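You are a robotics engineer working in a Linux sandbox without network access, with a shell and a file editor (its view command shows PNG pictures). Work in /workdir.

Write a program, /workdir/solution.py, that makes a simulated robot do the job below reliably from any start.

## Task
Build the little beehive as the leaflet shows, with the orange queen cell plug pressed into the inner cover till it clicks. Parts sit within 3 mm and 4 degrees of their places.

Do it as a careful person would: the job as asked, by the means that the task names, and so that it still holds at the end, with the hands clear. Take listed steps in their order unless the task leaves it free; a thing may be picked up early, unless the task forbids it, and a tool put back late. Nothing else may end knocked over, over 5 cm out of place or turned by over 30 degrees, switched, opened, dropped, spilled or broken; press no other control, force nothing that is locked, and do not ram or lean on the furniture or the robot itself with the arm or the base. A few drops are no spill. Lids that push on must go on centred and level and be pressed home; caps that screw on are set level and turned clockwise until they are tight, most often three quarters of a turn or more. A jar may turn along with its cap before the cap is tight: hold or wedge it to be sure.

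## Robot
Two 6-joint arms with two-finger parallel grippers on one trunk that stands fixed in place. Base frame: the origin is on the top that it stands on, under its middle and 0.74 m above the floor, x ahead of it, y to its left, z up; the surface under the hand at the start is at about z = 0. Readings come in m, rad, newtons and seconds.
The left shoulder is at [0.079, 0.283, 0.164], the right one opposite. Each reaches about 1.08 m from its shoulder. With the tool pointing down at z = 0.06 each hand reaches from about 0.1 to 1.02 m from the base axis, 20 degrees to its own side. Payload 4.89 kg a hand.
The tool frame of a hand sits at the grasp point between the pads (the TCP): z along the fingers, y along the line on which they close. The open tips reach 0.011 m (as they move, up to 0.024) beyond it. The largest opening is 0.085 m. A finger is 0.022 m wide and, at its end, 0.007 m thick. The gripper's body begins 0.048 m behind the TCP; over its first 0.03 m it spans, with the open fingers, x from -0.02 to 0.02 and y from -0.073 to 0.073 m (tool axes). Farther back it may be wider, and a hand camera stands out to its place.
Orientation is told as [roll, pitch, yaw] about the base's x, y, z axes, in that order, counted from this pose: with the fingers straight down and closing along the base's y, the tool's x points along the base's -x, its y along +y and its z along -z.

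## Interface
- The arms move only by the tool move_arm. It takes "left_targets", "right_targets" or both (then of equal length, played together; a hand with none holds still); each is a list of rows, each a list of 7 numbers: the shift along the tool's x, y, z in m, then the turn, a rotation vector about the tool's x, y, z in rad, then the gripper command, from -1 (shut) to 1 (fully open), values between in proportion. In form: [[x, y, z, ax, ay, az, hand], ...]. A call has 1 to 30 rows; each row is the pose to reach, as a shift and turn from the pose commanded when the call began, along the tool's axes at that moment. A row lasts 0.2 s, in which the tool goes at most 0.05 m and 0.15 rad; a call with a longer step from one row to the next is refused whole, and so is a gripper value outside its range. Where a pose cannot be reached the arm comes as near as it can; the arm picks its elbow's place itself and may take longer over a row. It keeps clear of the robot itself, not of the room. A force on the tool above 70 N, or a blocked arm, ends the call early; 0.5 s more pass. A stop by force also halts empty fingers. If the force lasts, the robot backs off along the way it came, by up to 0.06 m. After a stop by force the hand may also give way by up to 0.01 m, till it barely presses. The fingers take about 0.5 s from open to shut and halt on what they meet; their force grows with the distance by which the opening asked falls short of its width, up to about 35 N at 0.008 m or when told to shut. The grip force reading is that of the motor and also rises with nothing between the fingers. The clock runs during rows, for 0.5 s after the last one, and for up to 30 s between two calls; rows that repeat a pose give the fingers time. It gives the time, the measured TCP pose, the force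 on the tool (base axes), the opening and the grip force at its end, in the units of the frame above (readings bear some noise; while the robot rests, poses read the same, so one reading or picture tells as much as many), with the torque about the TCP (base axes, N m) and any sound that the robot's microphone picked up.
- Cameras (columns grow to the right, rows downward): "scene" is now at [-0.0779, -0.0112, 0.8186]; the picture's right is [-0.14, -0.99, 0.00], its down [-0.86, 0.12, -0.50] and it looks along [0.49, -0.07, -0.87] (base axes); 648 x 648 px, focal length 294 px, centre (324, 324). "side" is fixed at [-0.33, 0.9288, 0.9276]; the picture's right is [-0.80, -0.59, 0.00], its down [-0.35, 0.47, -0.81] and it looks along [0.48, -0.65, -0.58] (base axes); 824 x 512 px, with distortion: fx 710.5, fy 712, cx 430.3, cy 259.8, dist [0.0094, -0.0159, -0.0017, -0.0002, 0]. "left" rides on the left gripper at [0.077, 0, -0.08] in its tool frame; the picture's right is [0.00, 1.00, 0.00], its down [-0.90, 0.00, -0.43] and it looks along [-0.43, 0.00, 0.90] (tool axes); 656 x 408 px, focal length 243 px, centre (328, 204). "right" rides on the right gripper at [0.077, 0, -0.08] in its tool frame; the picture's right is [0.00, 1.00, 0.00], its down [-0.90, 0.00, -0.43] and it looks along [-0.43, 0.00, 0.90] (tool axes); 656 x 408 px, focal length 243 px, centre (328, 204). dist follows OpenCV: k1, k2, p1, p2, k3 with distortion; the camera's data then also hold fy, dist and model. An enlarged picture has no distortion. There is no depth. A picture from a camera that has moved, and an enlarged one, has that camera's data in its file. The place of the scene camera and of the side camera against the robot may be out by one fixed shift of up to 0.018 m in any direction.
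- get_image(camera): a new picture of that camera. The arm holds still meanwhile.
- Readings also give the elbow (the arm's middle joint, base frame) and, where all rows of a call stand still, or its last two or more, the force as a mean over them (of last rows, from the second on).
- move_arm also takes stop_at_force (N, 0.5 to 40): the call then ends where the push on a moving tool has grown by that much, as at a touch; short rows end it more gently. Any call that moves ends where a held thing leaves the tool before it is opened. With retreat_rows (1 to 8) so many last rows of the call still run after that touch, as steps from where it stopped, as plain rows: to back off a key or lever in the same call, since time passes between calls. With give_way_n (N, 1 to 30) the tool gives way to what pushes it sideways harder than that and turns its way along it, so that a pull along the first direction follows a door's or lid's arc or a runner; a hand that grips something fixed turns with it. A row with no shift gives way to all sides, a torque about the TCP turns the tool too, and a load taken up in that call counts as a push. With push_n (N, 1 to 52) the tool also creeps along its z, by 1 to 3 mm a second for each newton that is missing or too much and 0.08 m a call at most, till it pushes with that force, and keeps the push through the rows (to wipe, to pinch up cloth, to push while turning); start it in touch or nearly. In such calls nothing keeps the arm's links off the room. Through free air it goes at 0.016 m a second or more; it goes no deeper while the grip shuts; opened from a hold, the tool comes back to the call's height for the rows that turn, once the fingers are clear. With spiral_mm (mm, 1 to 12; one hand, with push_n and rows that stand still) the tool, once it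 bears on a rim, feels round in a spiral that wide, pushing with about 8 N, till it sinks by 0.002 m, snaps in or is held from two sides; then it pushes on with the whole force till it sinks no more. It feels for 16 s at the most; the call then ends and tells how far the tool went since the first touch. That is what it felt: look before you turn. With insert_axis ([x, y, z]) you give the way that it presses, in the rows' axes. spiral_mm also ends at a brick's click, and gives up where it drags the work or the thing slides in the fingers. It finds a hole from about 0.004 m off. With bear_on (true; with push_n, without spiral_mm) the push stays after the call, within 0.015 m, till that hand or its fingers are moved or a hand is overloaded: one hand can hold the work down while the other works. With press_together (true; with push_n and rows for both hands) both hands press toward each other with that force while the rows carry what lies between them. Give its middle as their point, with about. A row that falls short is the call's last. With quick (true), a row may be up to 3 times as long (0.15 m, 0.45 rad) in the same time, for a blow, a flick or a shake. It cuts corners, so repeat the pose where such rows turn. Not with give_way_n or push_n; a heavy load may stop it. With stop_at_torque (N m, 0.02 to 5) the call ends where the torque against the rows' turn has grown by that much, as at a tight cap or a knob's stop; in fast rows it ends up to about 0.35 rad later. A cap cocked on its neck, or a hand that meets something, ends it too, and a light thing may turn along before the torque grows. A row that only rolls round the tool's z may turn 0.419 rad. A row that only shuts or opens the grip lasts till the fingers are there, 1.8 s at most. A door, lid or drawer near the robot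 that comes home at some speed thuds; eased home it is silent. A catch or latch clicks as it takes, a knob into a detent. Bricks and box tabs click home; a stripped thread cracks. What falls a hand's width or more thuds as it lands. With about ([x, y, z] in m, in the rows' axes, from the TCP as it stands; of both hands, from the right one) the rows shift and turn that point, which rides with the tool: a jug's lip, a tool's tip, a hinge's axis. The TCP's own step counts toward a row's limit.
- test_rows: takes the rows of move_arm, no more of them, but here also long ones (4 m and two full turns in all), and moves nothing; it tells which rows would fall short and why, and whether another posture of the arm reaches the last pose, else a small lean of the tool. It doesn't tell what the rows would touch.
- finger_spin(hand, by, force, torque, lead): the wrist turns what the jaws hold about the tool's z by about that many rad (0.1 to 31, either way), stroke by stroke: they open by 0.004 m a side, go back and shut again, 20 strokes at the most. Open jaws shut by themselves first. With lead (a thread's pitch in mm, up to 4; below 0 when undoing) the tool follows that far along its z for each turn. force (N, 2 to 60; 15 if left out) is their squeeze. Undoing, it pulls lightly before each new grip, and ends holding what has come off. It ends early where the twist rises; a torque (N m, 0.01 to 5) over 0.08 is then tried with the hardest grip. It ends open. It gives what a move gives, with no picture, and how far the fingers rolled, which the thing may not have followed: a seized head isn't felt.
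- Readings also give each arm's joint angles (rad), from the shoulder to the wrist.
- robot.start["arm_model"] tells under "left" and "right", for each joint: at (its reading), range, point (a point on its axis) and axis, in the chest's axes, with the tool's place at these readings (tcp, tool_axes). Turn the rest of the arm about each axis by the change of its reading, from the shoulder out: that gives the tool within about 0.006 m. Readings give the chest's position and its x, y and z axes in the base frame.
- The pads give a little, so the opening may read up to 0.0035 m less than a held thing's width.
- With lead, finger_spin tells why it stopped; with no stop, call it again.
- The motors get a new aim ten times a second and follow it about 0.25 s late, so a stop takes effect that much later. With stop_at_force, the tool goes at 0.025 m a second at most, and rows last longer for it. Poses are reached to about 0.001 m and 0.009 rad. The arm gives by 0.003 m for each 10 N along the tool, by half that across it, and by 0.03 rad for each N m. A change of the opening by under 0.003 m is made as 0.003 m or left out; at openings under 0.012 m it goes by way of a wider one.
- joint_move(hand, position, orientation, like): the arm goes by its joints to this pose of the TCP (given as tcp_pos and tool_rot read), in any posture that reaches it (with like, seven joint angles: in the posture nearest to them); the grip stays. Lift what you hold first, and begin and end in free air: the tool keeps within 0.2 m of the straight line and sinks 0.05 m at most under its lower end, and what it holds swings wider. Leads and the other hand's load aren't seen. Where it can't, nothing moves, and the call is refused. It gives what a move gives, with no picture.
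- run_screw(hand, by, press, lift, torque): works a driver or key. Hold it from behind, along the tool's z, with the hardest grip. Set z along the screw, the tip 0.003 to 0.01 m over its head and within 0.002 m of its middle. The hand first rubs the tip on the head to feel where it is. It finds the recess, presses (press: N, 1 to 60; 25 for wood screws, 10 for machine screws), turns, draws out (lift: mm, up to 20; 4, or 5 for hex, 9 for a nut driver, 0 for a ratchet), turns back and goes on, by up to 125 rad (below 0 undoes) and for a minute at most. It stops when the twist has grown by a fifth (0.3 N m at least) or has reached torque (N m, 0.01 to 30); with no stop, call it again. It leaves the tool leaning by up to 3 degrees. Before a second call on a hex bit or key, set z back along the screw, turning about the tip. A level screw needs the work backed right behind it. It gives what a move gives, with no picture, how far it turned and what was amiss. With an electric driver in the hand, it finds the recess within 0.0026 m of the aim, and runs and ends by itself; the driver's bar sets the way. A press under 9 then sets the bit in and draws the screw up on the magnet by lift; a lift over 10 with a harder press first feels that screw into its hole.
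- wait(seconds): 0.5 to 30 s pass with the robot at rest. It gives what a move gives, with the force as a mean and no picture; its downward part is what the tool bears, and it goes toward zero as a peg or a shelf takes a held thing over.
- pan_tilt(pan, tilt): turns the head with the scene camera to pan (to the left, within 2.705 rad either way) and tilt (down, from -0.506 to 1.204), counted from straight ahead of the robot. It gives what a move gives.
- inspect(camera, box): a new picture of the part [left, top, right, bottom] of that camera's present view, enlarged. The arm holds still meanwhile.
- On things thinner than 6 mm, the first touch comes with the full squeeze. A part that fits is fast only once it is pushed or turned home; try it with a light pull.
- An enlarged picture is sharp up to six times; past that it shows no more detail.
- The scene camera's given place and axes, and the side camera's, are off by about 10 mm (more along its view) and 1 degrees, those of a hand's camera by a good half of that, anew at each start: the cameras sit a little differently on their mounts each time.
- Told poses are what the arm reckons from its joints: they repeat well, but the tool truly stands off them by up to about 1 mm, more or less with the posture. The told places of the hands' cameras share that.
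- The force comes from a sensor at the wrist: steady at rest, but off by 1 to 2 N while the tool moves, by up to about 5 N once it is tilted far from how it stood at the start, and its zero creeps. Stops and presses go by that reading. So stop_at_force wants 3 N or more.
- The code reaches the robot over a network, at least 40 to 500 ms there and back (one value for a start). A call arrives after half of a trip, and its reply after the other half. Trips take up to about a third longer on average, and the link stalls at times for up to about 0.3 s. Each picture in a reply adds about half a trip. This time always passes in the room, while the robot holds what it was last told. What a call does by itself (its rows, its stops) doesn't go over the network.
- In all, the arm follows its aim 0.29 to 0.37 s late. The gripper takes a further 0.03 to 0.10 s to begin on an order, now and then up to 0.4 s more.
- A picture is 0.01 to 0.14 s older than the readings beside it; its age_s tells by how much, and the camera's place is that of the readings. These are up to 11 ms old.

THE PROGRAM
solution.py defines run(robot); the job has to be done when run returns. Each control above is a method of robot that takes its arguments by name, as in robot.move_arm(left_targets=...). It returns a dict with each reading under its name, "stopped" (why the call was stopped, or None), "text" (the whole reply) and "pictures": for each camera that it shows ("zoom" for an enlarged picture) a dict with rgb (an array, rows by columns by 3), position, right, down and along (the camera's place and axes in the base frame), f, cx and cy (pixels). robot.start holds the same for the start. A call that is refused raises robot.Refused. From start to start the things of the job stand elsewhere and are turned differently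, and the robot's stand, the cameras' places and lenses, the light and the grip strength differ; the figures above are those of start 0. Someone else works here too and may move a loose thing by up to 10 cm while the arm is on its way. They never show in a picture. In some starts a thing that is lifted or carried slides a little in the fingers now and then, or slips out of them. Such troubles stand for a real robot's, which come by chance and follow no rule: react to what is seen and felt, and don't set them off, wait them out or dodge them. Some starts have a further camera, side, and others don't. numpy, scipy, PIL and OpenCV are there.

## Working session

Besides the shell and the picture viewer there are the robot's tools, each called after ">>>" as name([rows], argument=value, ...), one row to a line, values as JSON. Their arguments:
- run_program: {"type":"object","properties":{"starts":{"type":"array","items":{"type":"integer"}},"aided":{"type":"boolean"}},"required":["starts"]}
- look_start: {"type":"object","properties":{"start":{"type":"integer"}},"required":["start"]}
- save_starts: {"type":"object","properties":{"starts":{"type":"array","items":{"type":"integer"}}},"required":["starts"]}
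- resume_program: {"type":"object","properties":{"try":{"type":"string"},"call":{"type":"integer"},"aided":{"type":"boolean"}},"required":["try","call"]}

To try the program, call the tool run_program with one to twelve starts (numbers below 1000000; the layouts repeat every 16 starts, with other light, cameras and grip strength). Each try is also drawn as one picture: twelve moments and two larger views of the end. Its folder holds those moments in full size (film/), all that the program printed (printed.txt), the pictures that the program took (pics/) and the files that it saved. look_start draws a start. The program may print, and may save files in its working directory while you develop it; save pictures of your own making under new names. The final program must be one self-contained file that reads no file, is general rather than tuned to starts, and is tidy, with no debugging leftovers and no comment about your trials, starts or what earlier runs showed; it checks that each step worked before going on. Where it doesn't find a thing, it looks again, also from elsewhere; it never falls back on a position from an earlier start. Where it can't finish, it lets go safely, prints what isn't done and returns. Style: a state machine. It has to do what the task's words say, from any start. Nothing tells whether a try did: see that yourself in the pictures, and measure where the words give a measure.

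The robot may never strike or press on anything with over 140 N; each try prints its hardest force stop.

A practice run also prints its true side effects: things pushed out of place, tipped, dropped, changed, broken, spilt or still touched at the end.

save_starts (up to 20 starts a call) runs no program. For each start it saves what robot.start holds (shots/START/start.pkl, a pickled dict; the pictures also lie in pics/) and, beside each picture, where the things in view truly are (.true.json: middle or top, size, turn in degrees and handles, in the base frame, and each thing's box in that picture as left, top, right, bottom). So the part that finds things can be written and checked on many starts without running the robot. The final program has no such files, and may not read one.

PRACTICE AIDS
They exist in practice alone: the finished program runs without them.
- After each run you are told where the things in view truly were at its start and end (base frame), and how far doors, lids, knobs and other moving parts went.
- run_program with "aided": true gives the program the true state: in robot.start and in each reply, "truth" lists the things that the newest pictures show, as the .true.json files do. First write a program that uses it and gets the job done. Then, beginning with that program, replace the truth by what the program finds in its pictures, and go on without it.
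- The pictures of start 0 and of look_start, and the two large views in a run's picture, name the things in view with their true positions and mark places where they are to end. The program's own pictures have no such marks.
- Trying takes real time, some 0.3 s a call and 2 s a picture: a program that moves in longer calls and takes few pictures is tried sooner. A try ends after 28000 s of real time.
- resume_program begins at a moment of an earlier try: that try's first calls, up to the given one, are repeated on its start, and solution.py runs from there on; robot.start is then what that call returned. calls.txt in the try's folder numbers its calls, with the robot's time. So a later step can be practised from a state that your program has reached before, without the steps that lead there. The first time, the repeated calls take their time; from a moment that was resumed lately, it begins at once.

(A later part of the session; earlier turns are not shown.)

```bash
cd /workdir; cat src/80_job*
```

```text
# ---------------------------------------------------------------- the job, as a state machine

MOST_SETBACKS, MOST_STATES_PER_STEP = 7, 90


class Job:
    """Each state is a method that gives the next state. A setback leads to `recover`."""

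    def __init__(self, robot):
        self.robot, self.random, self.room = robot, np.random.default_rng(0), Room()
        readings = dict(robot.start)
        self.arms = {hand: Arm(robot, hand, readings, self.room, self.random) for hand in SIDES}
        for hand, arm in self.arms.items():
            arm.other = self.arms[OTHER[hand]]
        self.eyes = Eyes(robot, self.arms, self.room, self.random)
        self.surveyor = Surveyor(self.eyes, self.arms, self.room, self.random)
        self.planner = Planner(self.room, self.random)
        self.done = self.setbacks = self.states = self.jams = self.presses = 0
        self.plan = self.seat = self.picked_at = None
        self.oriented = False
        self.troubles = (Setback, robot.Refused, ValueError)

    def run(self):
        state = self.get_bearings
        while state:
            self.states += 1
            try:
                state = state()
            except self.troubles as setback:
                print(f'Setback: {setback}')
                self.setbacks += 1
                state = self.recover
            if state and (self.setbacks > MOST_SETBACKS or self.states > MOST_STATES_PER_STEP):
                state = self.give_up()

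    @property
    def step(self):
        return STEPS[self.done]

    @property
    def hive(self):
        return self.surveyor.hive

    @property
    def seats(self):
        return self.hive.where @ self.step.variants

    @property
    def holder(self):
        return next((arm for arm in self.arms.values() if arm.load), None)

    # ---- states

    def get_bearings(self):
        views = self.surveyor.get_bearings()
        self.oriented = True
        self.surveyor.survey([step.kind for step in STEPS], views)
        return self.choose

    def choose(self):
        """Ticks off a part that sits in its place, or decides how to take the next one."""
        if self.done == len(STEPS):
            return self.finish
        things = [thing for thing in self.room.things if thing.kind == self.step.kind]
        for thing in things:
            aside, above, angle = self._misfit(thing)
            if thing.kind == 'plug' and aside < 0.008 and above < 0.022 and angle < 20 * DEG:
                self.plan = Plan(0, None, thing, None)
                return self._tick_off(thing) if self.presses > 1 and above < 0.003 else self.press
            if math.hypot(aside, above) < 0.0027 and angle < 3.5 * DEG:
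                return self._tick_off(thing)
        if not things:
            raise Setback(f'the {self.step.name} is not to be seen')
        if self.step.kind == 'plug':
            things[0].where = squared_up(things[0].where)
        self.plan = self.planner.pick(things, self.arms.values(), self.seats, lambda thing: -20 * self._on_hive(thing))
        lying = [thing for thing in things if thing.corners[:, 2].max() < 0.07]
        if lying and (self.plan is None or self.plan.thing in lying and len(self.planner.mishaps) > 2):
            self.plan = Plan(0, None, lying[self.setbacks % len(lying)], None)
            return self.drag
        if self.plan is None:
            raise Setback(f'no hand can take the {self.step.name} as it stands')
        return self.reach

    def drag(self):
        """Draws a part that cannot be taken where it lies to a roomier place, under the tips of the shut fingers."""
        thing = self.plan.thing
        self.planner.mishaps.clear()
        move = self.planner.roomier(thing)
        choice = None if move is None else self.planner.dragging(thing, move, self.arms.values())
        if choice is None:
            raise Setback(f'no hand can take or shift the {self.step.name} as it lies')
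        arm, tool = choice
        arm.other.rest()
        self._go(arm, tool @ shift(z=-APPROACH), 0)
        arm.line(tool @ shift(z=-0.015), 0.012)
        arm.line(tool @ shift(z=0.003), 0.003, stop_at_force=TOUCH)
        arm.line(shift(z=-0.002) @ arm.tool)
        arm.line(move @ arm.tool, 0.005, stop_at_force=3 * TOUCH)
        arm.line(arm.tool @ shift(z=-APPROACH), 0.012)
        self.room.things.remove(thing)
        raise Setback(f'the {self.step.name} had to be shifted')

    def reach(self):
        """Brings the open hand before the part and makes sure that the part is still there."""
        _, arm, thing, grip = self.plan
        way = way_in(thing.where @ grip.entry)
        if not arm.other.load:
            self._post_watcher(arm, thing, grip, self.planner.placing(arm, thing, grip, self.seats)[1], way)
        self._go(arm, way[0], grip.opening)
        before = thing.at(thing.where)
        views = self.eyes.views_of(samples(thing), 0.035)
        if arm.other.load:
            self.surveyor.measure_hold(arm.other, views)
        else:
            self.surveyor.measure(thing, views, *freedom(thing.kind, 0.006))
        if thing.kind == 'plug' and not arm.other.load:
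            thing.where = squared_up(thing.where)
        if np.linalg.norm(thing.corners - before.corners, axis=1).max() > 0.008 or self.planner.picking(arm, thing, grip) > self.plan.cost + 21:
            return self.take_over if arm.other.load else self.choose
        return self.grasp

    def grasp(self):
        _, arm, thing, grip = self.plan
        way = way_in(thing.where @ grip.entry)
        arm.line(way[0])
        arm.line(way[1], 0.012)
        if arm.line(way[-1], 0.004, stop_at_force=TOUCH):
            if apart(arm.tool, way[-1])[0] > 0.004:
                self._back_out(arm, way[-1], f'the fingers met something on their way to the {self.step.name}')
            arm.line(arm.tool @ shift(z=-0.001))
        held_at = grip.tool @ shift(z=(inverse(way[-1]) @ arm.tool)[2, 3])
        arm.set_opening(0)
        if not -0.0045 < arm.width - grip.width < 0.003 + 0.03 * apart(grip.entry, grip.tool)[1]:
            arm.set_opening(max(grip.opening, min(WIDEST, arm.width + 0.008)))
            self._back_out(arm, way[-1], f'the fingers did not close on the {self.step.name}')
        arm.load, arm.hold, arm.grip = thing, inverse(held_at), grip._replace(tool=held_at)
        if arm.other.load:
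            self._let_go(arm.other)
            return self.carry
        self.picked_at = thing.where
        return self.lift

    def lift(self):
        """Lifts the part straight up, over the tops of the others if the arm has the room."""
        arm = self.holder
        tools = np.array([shift(z=rise) @ arm.tool for rise in np.arange(0.01, max(0.03, HOVER - arm.load.bottom), 0.01)])
        joints = joints_for(arm.hand, tools)
        possible = np.isfinite(joints[:, 0])
        possible[possible] = (self.room.slack(arm.hand, joints[possible], arm.width, None, [arm.load], arm.other.balls) > (0, 0, 0, 0.01)).all(axis=1)
        possible[:4] = True
        tools = tools[:np.argmin([*possible, False])]
        arm.follow([*tools[:3], *tools[3:][::-2][::-1]])
        return self.carry

    def carry(self):
        """Takes the part over its place, with the other hand's camera watching."""
        arm = self.holder
        self.seat = self.planner.placing(arm, arm.load, arm.grip, self.seats)[1]
        if self.seat is None:
            return self.offer
        self._post_watcher(arm, arm.load, arm.grip, self.seat)
        self._go(arm, way_down(arm.load.kind, self.seat, arm.grip.tool)[0])
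        return self.align

    def offer(self):
        """Holds the part out to the other hand, since this grip cannot seat it."""
        arm = self.holder
        joints = self.planner.meeting(arm, self.seats)
        if joints is None:
            raise Setback(f'the {self.step.name} cannot change hands')
        arm.other.rest()
        self._go(arm, links(arm.hand, joints)[-1][0])
        self.eyes.go_and_see(arm.other, samples(arm.load), askance(arm.load.middle, arm.tool[:3, 1]))
        self.surveyor.measure_hold(arm, self.eyes.views_of(samples(arm.load), 0.05))
        return self.take_over

    def take_over(self):
        arm = self.holder
        self.plan = self.planner.pick([arm.load], [arm.other], self.seats, lambda thing: 0)
        return self.reach if self.plan else self.offer

    def align(self):
        """Measures the part against the hive and corrects, till little is left to correct."""
        arm = self.holder
        self._measure_load(arm)
        self.seat = self._nearest_seat(arm.load)
        hover = way_down(arm.load.kind, self.seat, arm.grip.tool)[0]
        distance, angle = apart(arm.tool, hover)
        if angle > 60 * DEG or self.planner.seating(arm, arm.load, arm.grip, self.seat) == math.inf:
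            return self.carry
        arm.line(hover, 0.02)
        return self.align if distance > 0.02 or angle > 7 * DEG else self.lower

    def lower(self):
        """Lowers the part by feel; one that stops short is lifted and aligned again."""
        arm, plug = self.holder, self.step.kind == 'plug'
        goal = way_down(arm.load.kind, self.seat, arm.grip.tool)[3]
        if self.jams:
            goal = shift(*self.random.normal(size=2) * 0.0004 * min(self.jams, 3)) @ goal
        heights = [arm.tool[2, 3] - goal[2, 3]]
        while heights[-1] > (0.001 if plug else -0.006):
            bottom = heights[-1] + self.seat[2, 3]
            heights.append(heights[-1] - (0.0025 if 0.125 < bottom < 0.15 or heights[-1] < 0.03 else 0.005))
        arm.follow([shift(z=height) @ goal for height in heights[1:]], stop_at_force=TOUCH + 2 * min(self.jams, 3))
        if arm.tool[2, 3] - goal[2, 3] > (0.008 if plug else 0.003):
            self._measure_load(arm)
            if self._misfit(arm.load)[1] > {'plug': PLUG_PROUD + 0.008, 'cover': 0.003}.get(self.step.kind, 0.003 + 0.005 * (self.jams > 0)):
                self.jams += 1
                arm.line(shift(z=HOVER - arm.load.bottom) @ arm.tool, 0.01)
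                return self.align
        return self.release

    def release(self):
        arm = self.holder
        self.plan, self.presses = Plan(0, arm, arm.load, arm.grip), 0
        self._let_go(arm)
        return self.check

    def press(self):
        """Presses the plug with the tips of the shut fingers till it clicks."""
        plug, options = self.plan.thing, []
        flush = self.hive.where @ self.step.seat @ shift(z=PLUG_TOP * MM)
        for arm, yaw, lean in itertools.product(self.arms.values(), np.arange(12) * math.pi / 6, (0, 10, 20)):
            tool = flush @ turn(z=yaw) @ turn(y=lean * DEG) @ FINGERS_DOWN @ shift(z=-tip_of(0))
            joints = joints_for(arm.hand, tool)[0]
            if np.isfinite(joints).all():
                options.append((lean / 5 + np.linalg.norm((joints - arm.joints) * JOINT_LEVER), arm, tool))
        choice = cheapest(options, lambda arm, tool: self.planner.tightness(arm, [shift(z=0.05) @ tool, tool], 0, skip=[plug]))
        if choice is None:
            raise Setback('no hand can press the plug')
        _, arm, tool = choice
        arm.other.rest()
        self._go(arm, shift(z=0.05) @ tool, 0)
        arm.line(shift(z=self._misfit(plug)[1] + 0.008) @ tool, 0.01)
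        for force in (22, 36):
            arm.line(shift(z=-0.018) @ tool, 0.002, stop_at_force=force)
            clicked = arm.heard_click
            arm.line(shift(z=0.006) @ arm.tool)
            if clicked:
                break
        self.presses += 1
        following = self._tick_off(plug) if clicked else self.check
        arm.line(shift(z=0.07) @ tool)
        arm.set_opening(WIDEST)
        return following

    def check(self):
        """Measures the part that has just been let go."""
        thing = self.plan.thing
        views = self.eyes.views_of(samples(thing, self.hive))
        self.surveyor.locate_hive(views)
        self.surveyor.measure(thing, views, *freedom(thing.kind, 0.006), self._nearest_seat(thing))
        return self.choose

    def recover(self):
        """Looks at everything again and goes on from what is found."""
        if not self.oriented:
            return self.get_bearings
        if self.done == len(STEPS):
            return self.finish
        self.surveyor.survey([step.kind for step in STEPS[self.done:]])
        return self.carry if self.holder else self.choose

    def finish(self):
        if not rest_both(self.arms):
            raise Setback('the hands cannot get clear')
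        print('The hive is built.')

    def give_up(self):
        """Puts down what is held, takes the hands clear and tells what is left."""
        for action in (self._put_back, functools.partial(rest_both, self.arms)):
            try:
                action()
            except self.troubles as setback:
                print(f'Setback: {setback}')
        print('Not done:', ', '.join(step.name for step in STEPS[self.done:]) or 'taking the hands clear')

    # ---- helpers of the states

    def _nearest_seat(self, thing):
        return min(self.seats, key=lambda seat: apart(seat, thing.where)[1])

    def _misfit(self, thing):
        """How far a thing is beside and above the present step's place, and how far it is turned from it."""
        seat = self._nearest_seat(thing)
        offset = thing.middle - apply(seat, thing.shape.middle)
        angle = math.acos(min(1.0, thing.where[2, 2])) if thing.kind == 'plug' else apart(seat, thing.where)[1]
        return math.hypot(*offset[:2]), offset[2], angle

    def _on_hive(self, thing):
        return self.hive.shape.box.depth(apply(inverse(self.hive.where), thing.middle * (1, 1, 0) + (0, 0, 0.05))) < 0

    def _tick_off(self, thing):
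        print(f'In place: {self.step.name}')
        self.room.things.remove(thing)
        self.done += 1
        self.hive.shape = hive_shape(STEPS[:self.done])
        self.setbacks = self.states = self.jams = 0
        self.planner.mishaps.clear()
        return self.choose

    def _go(self, arm, tool, opening=None):
        """Travels to a tool pose. If need be the other arm makes way, and this one draws back first to let it."""
        joints = joints_for(arm.hand, tool)[0]
        if np.isfinite(joints).all():
            if arm.travel(joints, opening):
                return
            for retreat in (False, True):
                if retreat:
                    arm.rest()
                if (arm.other.load or arm.other.make_way(joints)) and arm.travel(joints, opening):
                    return
        self.planner.mishaps += [(arm, tool)] * 3
        raise Setback(f'the {arm.hand} arm finds no way')

    def _post_watcher(self, arm, thing, grip, seat, way=()):
        """Takes the other hand out of this one's way, to where it sees the part over the hive from the side."""
        down = way_down(thing.kind, seat, grip.tool)[::3] if seat is not None else []
        joints = joints_for(arm.hand, [*down, *way[::3]])
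        clear_of = whole_arm(arm.hand, joints[np.isfinite(joints[:, 0])], grip.opening)
        if seat is None:
            self.eyes.go_and_see(arm.other, samples(thing), likeness([]), clear_of=clear_of)
            return
        hovering = thing.at(down[0] @ inverse(grip.tool))
        self.eyes.go_and_see(arm.other, samples(hovering, self.hive), askance(hovering.middle, down[0][:3, 1]), (0.3, 0.42),
                             np.vstack([clear_of, surface_balls(thing.shape, hovering.where)]), whole_arm(arm.hand, joints[0], grip.width))

    def _measure_load(self, arm):
        views = self.eyes.views_of(samples(arm.load, self.hive))
        self.surveyor.measure_hold(arm, views)
        self.surveyor.locate_hive(views)

    def _back_out(self, arm, tool, reason):
        self.planner.mishaps.append((arm, tool))
        arm.line(tool @ shift(z=-APPROACH), 0.012)
        raise Setback(reason)

    def _let_go(self, arm):
        arm.load = None
        arm.set_opening(arm.grip.release)
        arm.line(arm.tool @ shift(z=-APPROACH), 0.012)

    def _put_back(self):
        arm = self.holder
        if arm:
            joints = joints_for(arm.hand, shift(z=0.06) @ self.picked_at @ arm.grip.tool)[0]
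            if np.isfinite(joints).all():
                arm.travel(joints)
            arm.line(shift(z=-arm.load.bottom - 0.005) @ arm.tool, 0.004, stop_at_force=TOUCH)
            self._let_go(arm)


def run(robot):
    Job(robot).run()
```

```bash
cd /workdir; cat src/65_survey.py src/55_arms.py
```

```text
# ---------------------------------------------------------------- keeping track of where things are

TABLE_CORNERS = np.array(list(itertools.product((0.0, 0.75), (-0.65, 0.65), (0.0, 0.2))))
LIKELY, GOOD, SURE = 0.56, 0.66, 0.78
SNUG = np.array([0.0007, 0.0007, 0.0003, 0.004, 0.004, 0.008])
SEARCH_ORDER = ('leaflet', 'roof', 'feeder', 'side board', 'entrance board', 'vent board', 'cover', 'frame', 'plug')


def convincing(agreement, least):
    """Whether enough edges agree; the better the colours agree, the fewer are needed."""
    return agreement.shown > 0.25 and agreement.edges > np.interp(agreement.colours, (0.15, 0.25, 0.7, 0.9), (SURE, least, least, least - 0.08))


def squared_up(plug):
    """The same pose of a plug, rolled about its own axis till its x axis points up or, if it stands, ahead."""
    row = 2 if abs(plug[2, 2]) < 0.8 else 0
    return plug @ turn(z=math.atan2(plug[row, 1], plug[row, 0]))


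def better(*fits):
    return max((fit for fit in fits if fit[0]), key=lambda fit: fit[1].score)


def by_its_landing_board(floor, views):
    """The pose of the hive floor, turned end for end if the views show its landing board at the other end."""
    return max((floor.where, floor.where @ turn(z=math.pi)), key=lambda where: Agreement(floor.at(where), views, []).score)


def by_its_hole(cover, views, others):
    """The pose of a cover, turned end for end if the views show its dark hole at the other end."""
    evidence = 0.0
    for view in views:
        height = COVER_TOP if apply(inverse(cover.where), view.where[:3, 3])[2] > 0 else 0
        for end in (1, -1):
            spots = np.array([(end * HOLE_X + x, y, height) for x, y in ((0, 0), (0, 16), (0, -16))]) * MM
            if view.in_sight(cover.shape, cover.where, spots, others).all():
                columns, rows = np.round(view.project(apply(cover.where, spots))[0]).astype(int).T
                middle, *beside = view.tones[rows, columns].mean(axis=1)
                evidence += end * (np.clip(min(beside) - middle, 0, 0.5) - 0.2)
    return cover.where if evidence >= 0 else cover.where @ turn(z=math.pi)


def by_its_width(board, views, others, pivot, spread):
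    """The pose of a side board, which is nearly square, turned on its side if the views agree better with that."""
    quarter = shift(*board.shape.middle) @ turn(y=math.pi / 2) @ shift(*-board.shape.middle)
    before = best_fit(board, [board.where], views, others, pivot, spread)[1]
    turned, after = best_fit(board, [board.where @ quarter], views, others, inverse(quarter) @ pivot, spread)
    return turned.where if after.edges > before.edges + 0.025 else board.where


class Surveyor:
    """Finds the hive and the loose things, and measures them again when asked."""

    def __init__(self, eyes, arms, room, random):
        self.eyes, self.arms, self.room, self.random = eyes, arms, room, random
        self.hive = None

    def get_bearings(self):
        """Finds the hive and uses it to learn how the cameras sit; gives the views that this took."""
        self.room.level = 0.15
        self.room.least_pan = {hand: min(arm.joints[0], REST[0]) - 0.005 for hand, arm in self.arms.items()}
        self._find_hive()
        y = self.hive.middle[1]
        self.room.side_walls = (min(y - 0.66, -0.5), max(y + 0.66, 0.5))
        views = []
        for arm in self.arms.values():
            views += self._calibrate_hand(arm, np.array([0.03, 0.03, 0.03, 0.03, 0.03, 0.05]) * LEVEL / (30 if views else 1))
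        self.arms['left'].settle()
        if not calibrate(self.eyes.scene, [self.eyes.take(self.eyes.scene, self.hive.corners)], self.hive, np.full(6, 1e-5), self.random):
            raise Setback('the scene camera does not show the hive where the hands saw it')
        return views

    def _find_hive(self):
        rest_both(self.arms)
        self.arms['left'].settle()
        views = [self.eyes.take(self.eyes.scene, TABLE_CORNERS)]
        leaflet = find('leaflet', views, [], self.random)[0]
        self.room.things = [leaflet] if leaflet else []
        for arm in [None, *self.arms.values()] * 2:
            if arm and self.eyes.go_and_see(arm, np.array([[0.3, 0, 0.05], [0.5, 0, 0.05]]), likeness(views), (0.4, 0.5)):
                arm.settle()
                views.append(self.eyes.take(arm.camera))
                views[-1].learn_colour_cast()
            self.hive, agreement = find('floor', views[-1:], self.room.things, self.random)
            if self.hive and agreement.edges > 0.45 and agreement.colours > 0.3:
                self.room.things.append(self.hive)
                return
        raise Setback('the hive floor is not to be seen')

    def _calibrate_hand(self, arm, spread):
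        views = []
        for wanted in (5, 7, 9):
            for _ in range(wanted - len(views)):
                if self.eyes.go_and_see(arm, samples(self.hive), likeness(views), (0.29, 0.36)):
                    arm.settle()
                    views.append(self.eyes.take(arm.camera))
                    views[-1].learn_colour_cast()
            if calibrate(arm.camera, views[-6:], self.hive, spread, self.random) >= 4:
                self.hive.where = by_its_landing_board(self.hive, views)
                arm.rest()
                return views
        raise Setback(f'the pictures of the {arm.hand} hand do not agree on the hive')

    def survey(self, kinds, views=()):
        """Accounts for the hive and for loose things of these kinds, looking again wherever one is in doubt."""
        wanted, views = collections.Counter([*kinds, 'leaflet']), list(views)
        rest_both(self.arms)
        self.arms['left'].settle()
        middle = self.hive.middle[1]
        for side in (1, -1):
            region = np.array(list(itertools.product((0.02, 0.62), (middle - side * 0.1, middle + side * 0.5), (0, 0.12))))
            views.append(self.eyes.take(self.eyes.scene, region))
        for arm in self.arms.values():
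            views += self._look_at(np.array([0.27, middle + SIDES[arm.hand] * 0.25, 0.04]), 0.18, views, arm)
        self.locate_hive(views)
        for _ in range(6):
            doubts = self._take_stock(wanted, views)
            if not doubts:
                break
            for spot, radius in doubts[:2]:
                views += self._look_at(spot, radius, views)
        self._add_racks()
        self._add_cell_block(views)
        self.room.level, self.room.least_pan = 0.0, dict.fromkeys(SIDES, JOINT_LOW[0])

    def _look_at(self, spot, radius, earlier, arm=None):
        """New views of a ball, from a place where no camera has been yet."""
        points = spot + radius * self.random.uniform(-1, 1, (60, 3)) * (1, 1, 0.3)
        points[:, 2] = np.maximum(points[:, 2], 0.005)
        arms = sorted(self.arms.values(), key=lambda arm: -SIDES[arm.hand] * spot[1] + self.random.normal() * 0.08)
        for arm in [arm] if arm else arms:
            if not arm.load and self.eyes.go_and_see(arm, points, likeness(earlier), (0.22 + radius / 2, 0.32 + radius / 2)):
                arm.settle()
                return [self.eyes.take(arm.camera, points, 0.06)]
        return []

    def _loose(self):
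        loads = [arm.load for arm in self.arms.values()]
        return [thing for thing in self.room.all_but(self.hive, *loads) if thing.kind not in (*RACKS, 'cell block')]

    def _take_stock(self, wanted, views):
        """Checks the known things and searches for the missing ones; gives balls in which to look for those still missing."""
        rejected = self._weed(views)
        for fallen in (False, True):
            for kind in SEARCH_ORDER:
                for _ in range(wanted[kind] - sum(thing.kind == kind for thing in self.room.things)):
                    thing, agreement = find(kind, views, self.room.things, self.random, fallen and kind != 'leaflet')
                    if thing and agreement.score > 0:
                        self.room.things.append(thing)
            rejected = self._weed(views)
            if wanted <= collections.Counter(['leaflet'] + [thing.kind for thing in self.room.things]):
                return []
        return [(thing.middle, thing.shape.radius + 0.03) for thing in rejected[:1]] + [(self._least_seen_spot(views), 0.15)]

    def _weed(self, views):
        """Fits the loose things to the views, and takes those out of the room that the views do not bear out."""
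        rejected = []
        for thing in self._loose():
            others = self.room.all_but(thing)
            near = [view for view in views if view.shows(samples(thing)).mean() > 0.2]
            adjust([(thing, near, *freedom(thing.kind, 0.005))], (0.003, 0.002), others)
            if not convincing(Agreement(thing, near, others), 0.4 if thing.kind == 'leaflet' else LIKELY):
                self.room.things.remove(thing)
                rejected.append(thing)
            elif thing.kind == 'cover':
                thing.where = by_its_hole(thing, near, others)
        return rejected

    def _least_seen_spot(self, views):
        spots = self.random.uniform((0.0, -0.5, 0.01), (0.68, 0.5, 0.01), (600, 3)) + (0, self.hive.middle[1], 0)
        spots = spots[self.room.gaps(np.c_[spots, np.zeros(len(spots))]) > 0.005]
        sharpness = sum((view.shows(spots) & self.room.unhidden(view.where[:3, 3], spots))
                        * view.focal / np.linalg.norm(spots - view.where[:3, 3], axis=1) for view in views)
        return spots[np.argmin(sharpness)]

    def _add_racks(self):
        """The racks have the table's colour, so they are placed by the parts that stand in them."""
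        for rack, kinds in RACKS.items():
            standing = [thing for thing in self._loose() if thing.kind in kinds and thing.where[2, 2] > 0.95 and thing.where[2, 3] < 0.015]
            feet = np.array([thing.where[:2, 3] for thing in standing])
            if len(standing) == len(kinds) and np.ptp(feet, axis=0).max() < 0.16 and all(thing.kind != rack for thing in self.room.things):
                self.room.things.append(Thing(rack, shift(*feet.mean(axis=0)) @ turn(z=yaw_of(standing[0].where))))

    def _add_cell_block(self, views):
        """The block is of no use in the job, but it may be in a hand's way."""
        for _ in range(3):
            if all(thing.kind != 'cell block' for thing in self.room.things):
                thing, agreement = find('cell block', views, self.room.things, self.random)
                self.room.things += [thing] if thing and agreement.edges > GOOD else []

    def locate_hive(self, views):
        """Measures the hive anew, searching round its last place if it is no longer there."""
        others = self.room.all_but(self.hive)
        views = [view for view in views if view.shows(samples(self.hive)).mean() > 0.15]
        fit, agreement = best_fit(self.hive, [self.hive.where], views, others, *freedom('floor', 0.003))
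        for reach in (0.012, 0.05):
            if agreement.edges < GOOD:
                fit, agreement = refind(fit, views, others, *freedom('floor', reach), self.random)
        if not convincing(agreement, LIKELY):
            raise Setback('the hive is not where it was')
        self.hive.where = fit.where

    def measure(self, thing, views, pivot, spread, seat=None):
        """Measures a thing anew: near its last pose first, then farther and farther from it.

        If it ought to sit in a seat, any other pose has to agree clearly better with the views to be believed.
        """
        others, loose = self.room.all_but(thing), thing in self._loose()
        fit, agreement = refind(thing, views, others, pivot, spread, self.random)
        if seat is not None:
            seated = best_fit(thing, [seat], views, others, pivot, SNUG)
            fit, agreement = seated if seated[1].edges > max(GOOD, agreement.edges - 0.08) else (fit, agreement)
        for wider in (2, 4):
            if agreement.edges < SURE:
                fit, agreement = better((fit, agreement), refind(fit, views, others, pivot, wider * spread, self.random))
        for fallen in (False, True):
            if agreement.edges < SURE and loose:
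                fit, agreement = better((fit, agreement), find(thing.kind, views, others, self.random, fallen))
        if not convincing(agreement, GOOD if loose else LIKELY):
            if loose:
                self.room.things.remove(thing)
            raise Setback(f'the {thing.kind} is not where it was')
        thing.where = by_its_hole(fit, views, others) if thing.kind == 'cover' else fit.where
        if thing.kind == 'side board' and seat is None:
            thing.where = by_its_width(fit, views, others, pivot, spread)

    def measure_hold(self, arm, views):
        """Measures how far a load has slid and swung between the pads."""
        round_grip = arm.load.kind in ('cover', 'plug')
        spread = np.array([0.008, 0.0007, 0.008, 0.012, 0.1, 0.06 if round_grip else 0.012])
        self.measure(arm.load, views, inverse(arm.hold) @ shift(z=0.012), spread)
        arm.hold = inverse(arm.tool) @ arm.load.where
        arm.grip = arm.grip._replace(tool=inverse(arm.hold))


# ---------------------------------------------------------------- moving an arm

STRIDE, TOUCH = 0.042, 6
REST = np.array([0.1, -0.4, 1.6, 1.2, math.pi / 2, 0])
SPARE_POSTURES = np.array([(pan, lift, elbow, lift + elbow - pitch, math.pi / 2, 0) for pan in (0.1, 0.5, -0.4, -0.9, -1.4)
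                           for lift, elbow, pitch in ((-0.4, 1.6, 0), (-0.45, 1.3, -0.9))])


class Setback(Exception):
    """A step has not gone as planned."""


class Arm:
    """An arm with its camera. `load` is the thing in its fingers and `hold` that thing's pose in the tool's frame."""

    def __init__(self, robot, hand, readings, room, random):
        self.robot, self.hand, self.readings, self.room, self.random = robot, hand, readings, room, random
        self.camera = Camera(hand, robot.start['pictures'][hand])
        self.opening = WIDEST
        self.other = self.load = self.hold = self.grip = None

    @property
    def tool(self):
        rotation = Rotation.from_euler('xyz', self.readings[self.hand + '_tool_rot']).as_matrix()
        return pose(self.readings[self.hand + '_tcp_pos'], rotation) @ FINGERS_DOWN

    @property
    def joints(self):
        return np.delete(self.readings[self.hand + '_joint angles'], 2)

    @property
    def width(self):
        return float(np.clip(self.readings[self.hand + '_width'], 0, WIDEST))

    @property
    def balls(self):
        return whole_arm(self.hand, self.joints, self.width)

    @property
    def heard_click(self):
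        return any(word in (self.readings.get('heard') or '') for word in ('snap', 'click'))

    @property
    def load_balls(self):
        return surface_balls(self.load.shape, self.hold) if self.load else None

    def take_readings(self, reply):
        """Notes a reply, and where the things in both hands now are."""
        self.readings.update({'heard': None, **reply})
        for arm in (self, self.other):
            if arm.load and arm.width < min(0.002, arm.grip.width / 3):
                lost, arm.load = arm.load, None
                if arm.other.load is not lost:
                    self.room.things.remove(lost)
                raise Setback(f'the {lost.kind} has slipped out of the {arm.hand} hand')
            if arm.load:
                arm.load.where = arm.tool @ arm.hold

    def settle(self):
        self.take_readings(self.robot.wait(seconds=0.5))

    def _send(self, rows, **guard):
        rows = [[*map(float, row), self.opening / (WIDEST / 2) - 1] for row in rows]
        reply = self.robot.move_arm(**{self.hand + '_targets': rows}, **guard)
        self.take_readings(reply)
        if reply['stopped'] and 'as much as was asked' not in reply['stopped']:
            self.settle()
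            raise Setback(reply['stopped'])
        return bool(reply['stopped'])

    def follow(self, tools, **guard):
        """Leads the tool through poses that lie close together; tells whether a touch has ended the move."""
        tools = list(tools)
        while tools:
            tools[:1] = between(self.tool, tools[0], STRIDE)
            back = inverse(self.tool)
            rows = [twist(back @ tool) for tool in tools[:30]]
            rows = list(itertools.takewhile(lambda row: np.linalg.norm(row[3:]) < 1.5, rows))
            if self._send(rows, **guard):
                return True
            distance, angle = apart(self.tool, tools[len(rows) - 1])
            if distance > 0.02 or angle > 0.08:
                raise Setback(f'the {self.hand} hand did not get where it was sent')
            del tools[:len(rows)]
        return False

    def line(self, goal, stride=STRIDE, **guard):
        return self.follow(between(self.tool, goal, stride), **guard)

    def set_opening(self, opening):
        self.opening = opening
        self._send(np.zeros((2, 6)))

    def travel(self, goal, opening=None):
        """Goes to a joint vector by a free route, slowly where the hand has little room; tells whether there is one."""
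        opening = self.opening if opening is None else opening
        width = self.width if self.load else opening
        for margin in (0.03 if self.load else 0.02, 0.01):
            route = self.room.route(self.hand, self.joints, goal, width, margin, self.random, self.load_balls, [self.load], self.other.balls)
            if route is not None:
                break
        else:
            return False
        tools = []
        for start, end in itertools.pairwise([self.joints, *route]):
            way = np.linspace(start, end, 41)
            steps = np.array([apart(*pair) for pair in itertools.pairwise(links(self.hand, way)[-1])]) / (STRIDE, 0.13)
            room = self.room.slack(self.hand, way[1:], width, self.load_balls, [self.load])[:, 2]
            rows = np.r_[0, np.cumsum(steps.max(axis=1) * np.interp(room, (0.005, 0.02), (4, 1)))]
            shares = np.interp(np.linspace(0, rows[-1], math.ceil(rows[-1]) + 1)[1:], rows, np.linspace(0, 1, 41))
            tools += list(links(self.hand, start + np.r_[shares, 1][:, None] * (end - start))[-1])
        self.opening = opening
        self.follow(tools)
        return True

    def rest(self):
        """Folds the arm up, out of the scene camera's way."""
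        return any(self.travel(REST + (pan, 0, 0, 0, 0, 0), None if self.load else WIDEST) for pan in (0, 0.15, 0.3))

    def refuges(self, balls):
        """The spare postures that keep this arm clear of some balls."""
        postures = np.concatenate(solid_balls(self.hand, SPARE_POSTURES, WIDEST), axis=1)
        postures = SPARE_POSTURES[gap_between(postures, balls) > 0.026]
        return (joints for joints in postures if (self.room.slack(self.hand, joints, WIDEST)[0, :3] > (0, 0.015, 0.035)).all())

    def make_way(self, goal):
        """Goes to the refuge that lies farthest from the other arm's straight way to a joint vector."""
        way = [whole_arm(self.other.hand, joints, WIDEST) for joints in np.linspace(self.other.joints, goal, 6)]
        refuges = sorted(self.refuges(way[-1]), key=lambda joints: -sum(
            gap_between(whole_arm(self.hand, joints, WIDEST)[None], balls, 0.15)[0] for balls in way))
        return any(self.travel(joints, WIDEST) for joints in refuges[:2])


def rest_both(arms):
    """Folds both arms up; one that is hemmed in by the other waits for it."""
    waiting = [arm for arm in arms.values() if not arm.rest()]
    return all([arm.rest() for arm in waiting])


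def cheapest(options, surcharge, patience=40):
    """Of (cost, ...) tuples, the one that is cheapest with its surcharge, which is only worked out where it may matter."""
    best, misses = (math.inf,), 0
    for cost, *rest in sorted(options, key=lambda option: option[0]):
        if cost >= best[0] or misses > patience * max(1, best[0] - cost):
            break
        cost += surcharge(*rest)
        best, misses = ((cost, *rest), 0) if cost < best[0] else (best, misses + 1)
    return best if len(best) > 1 else None
```

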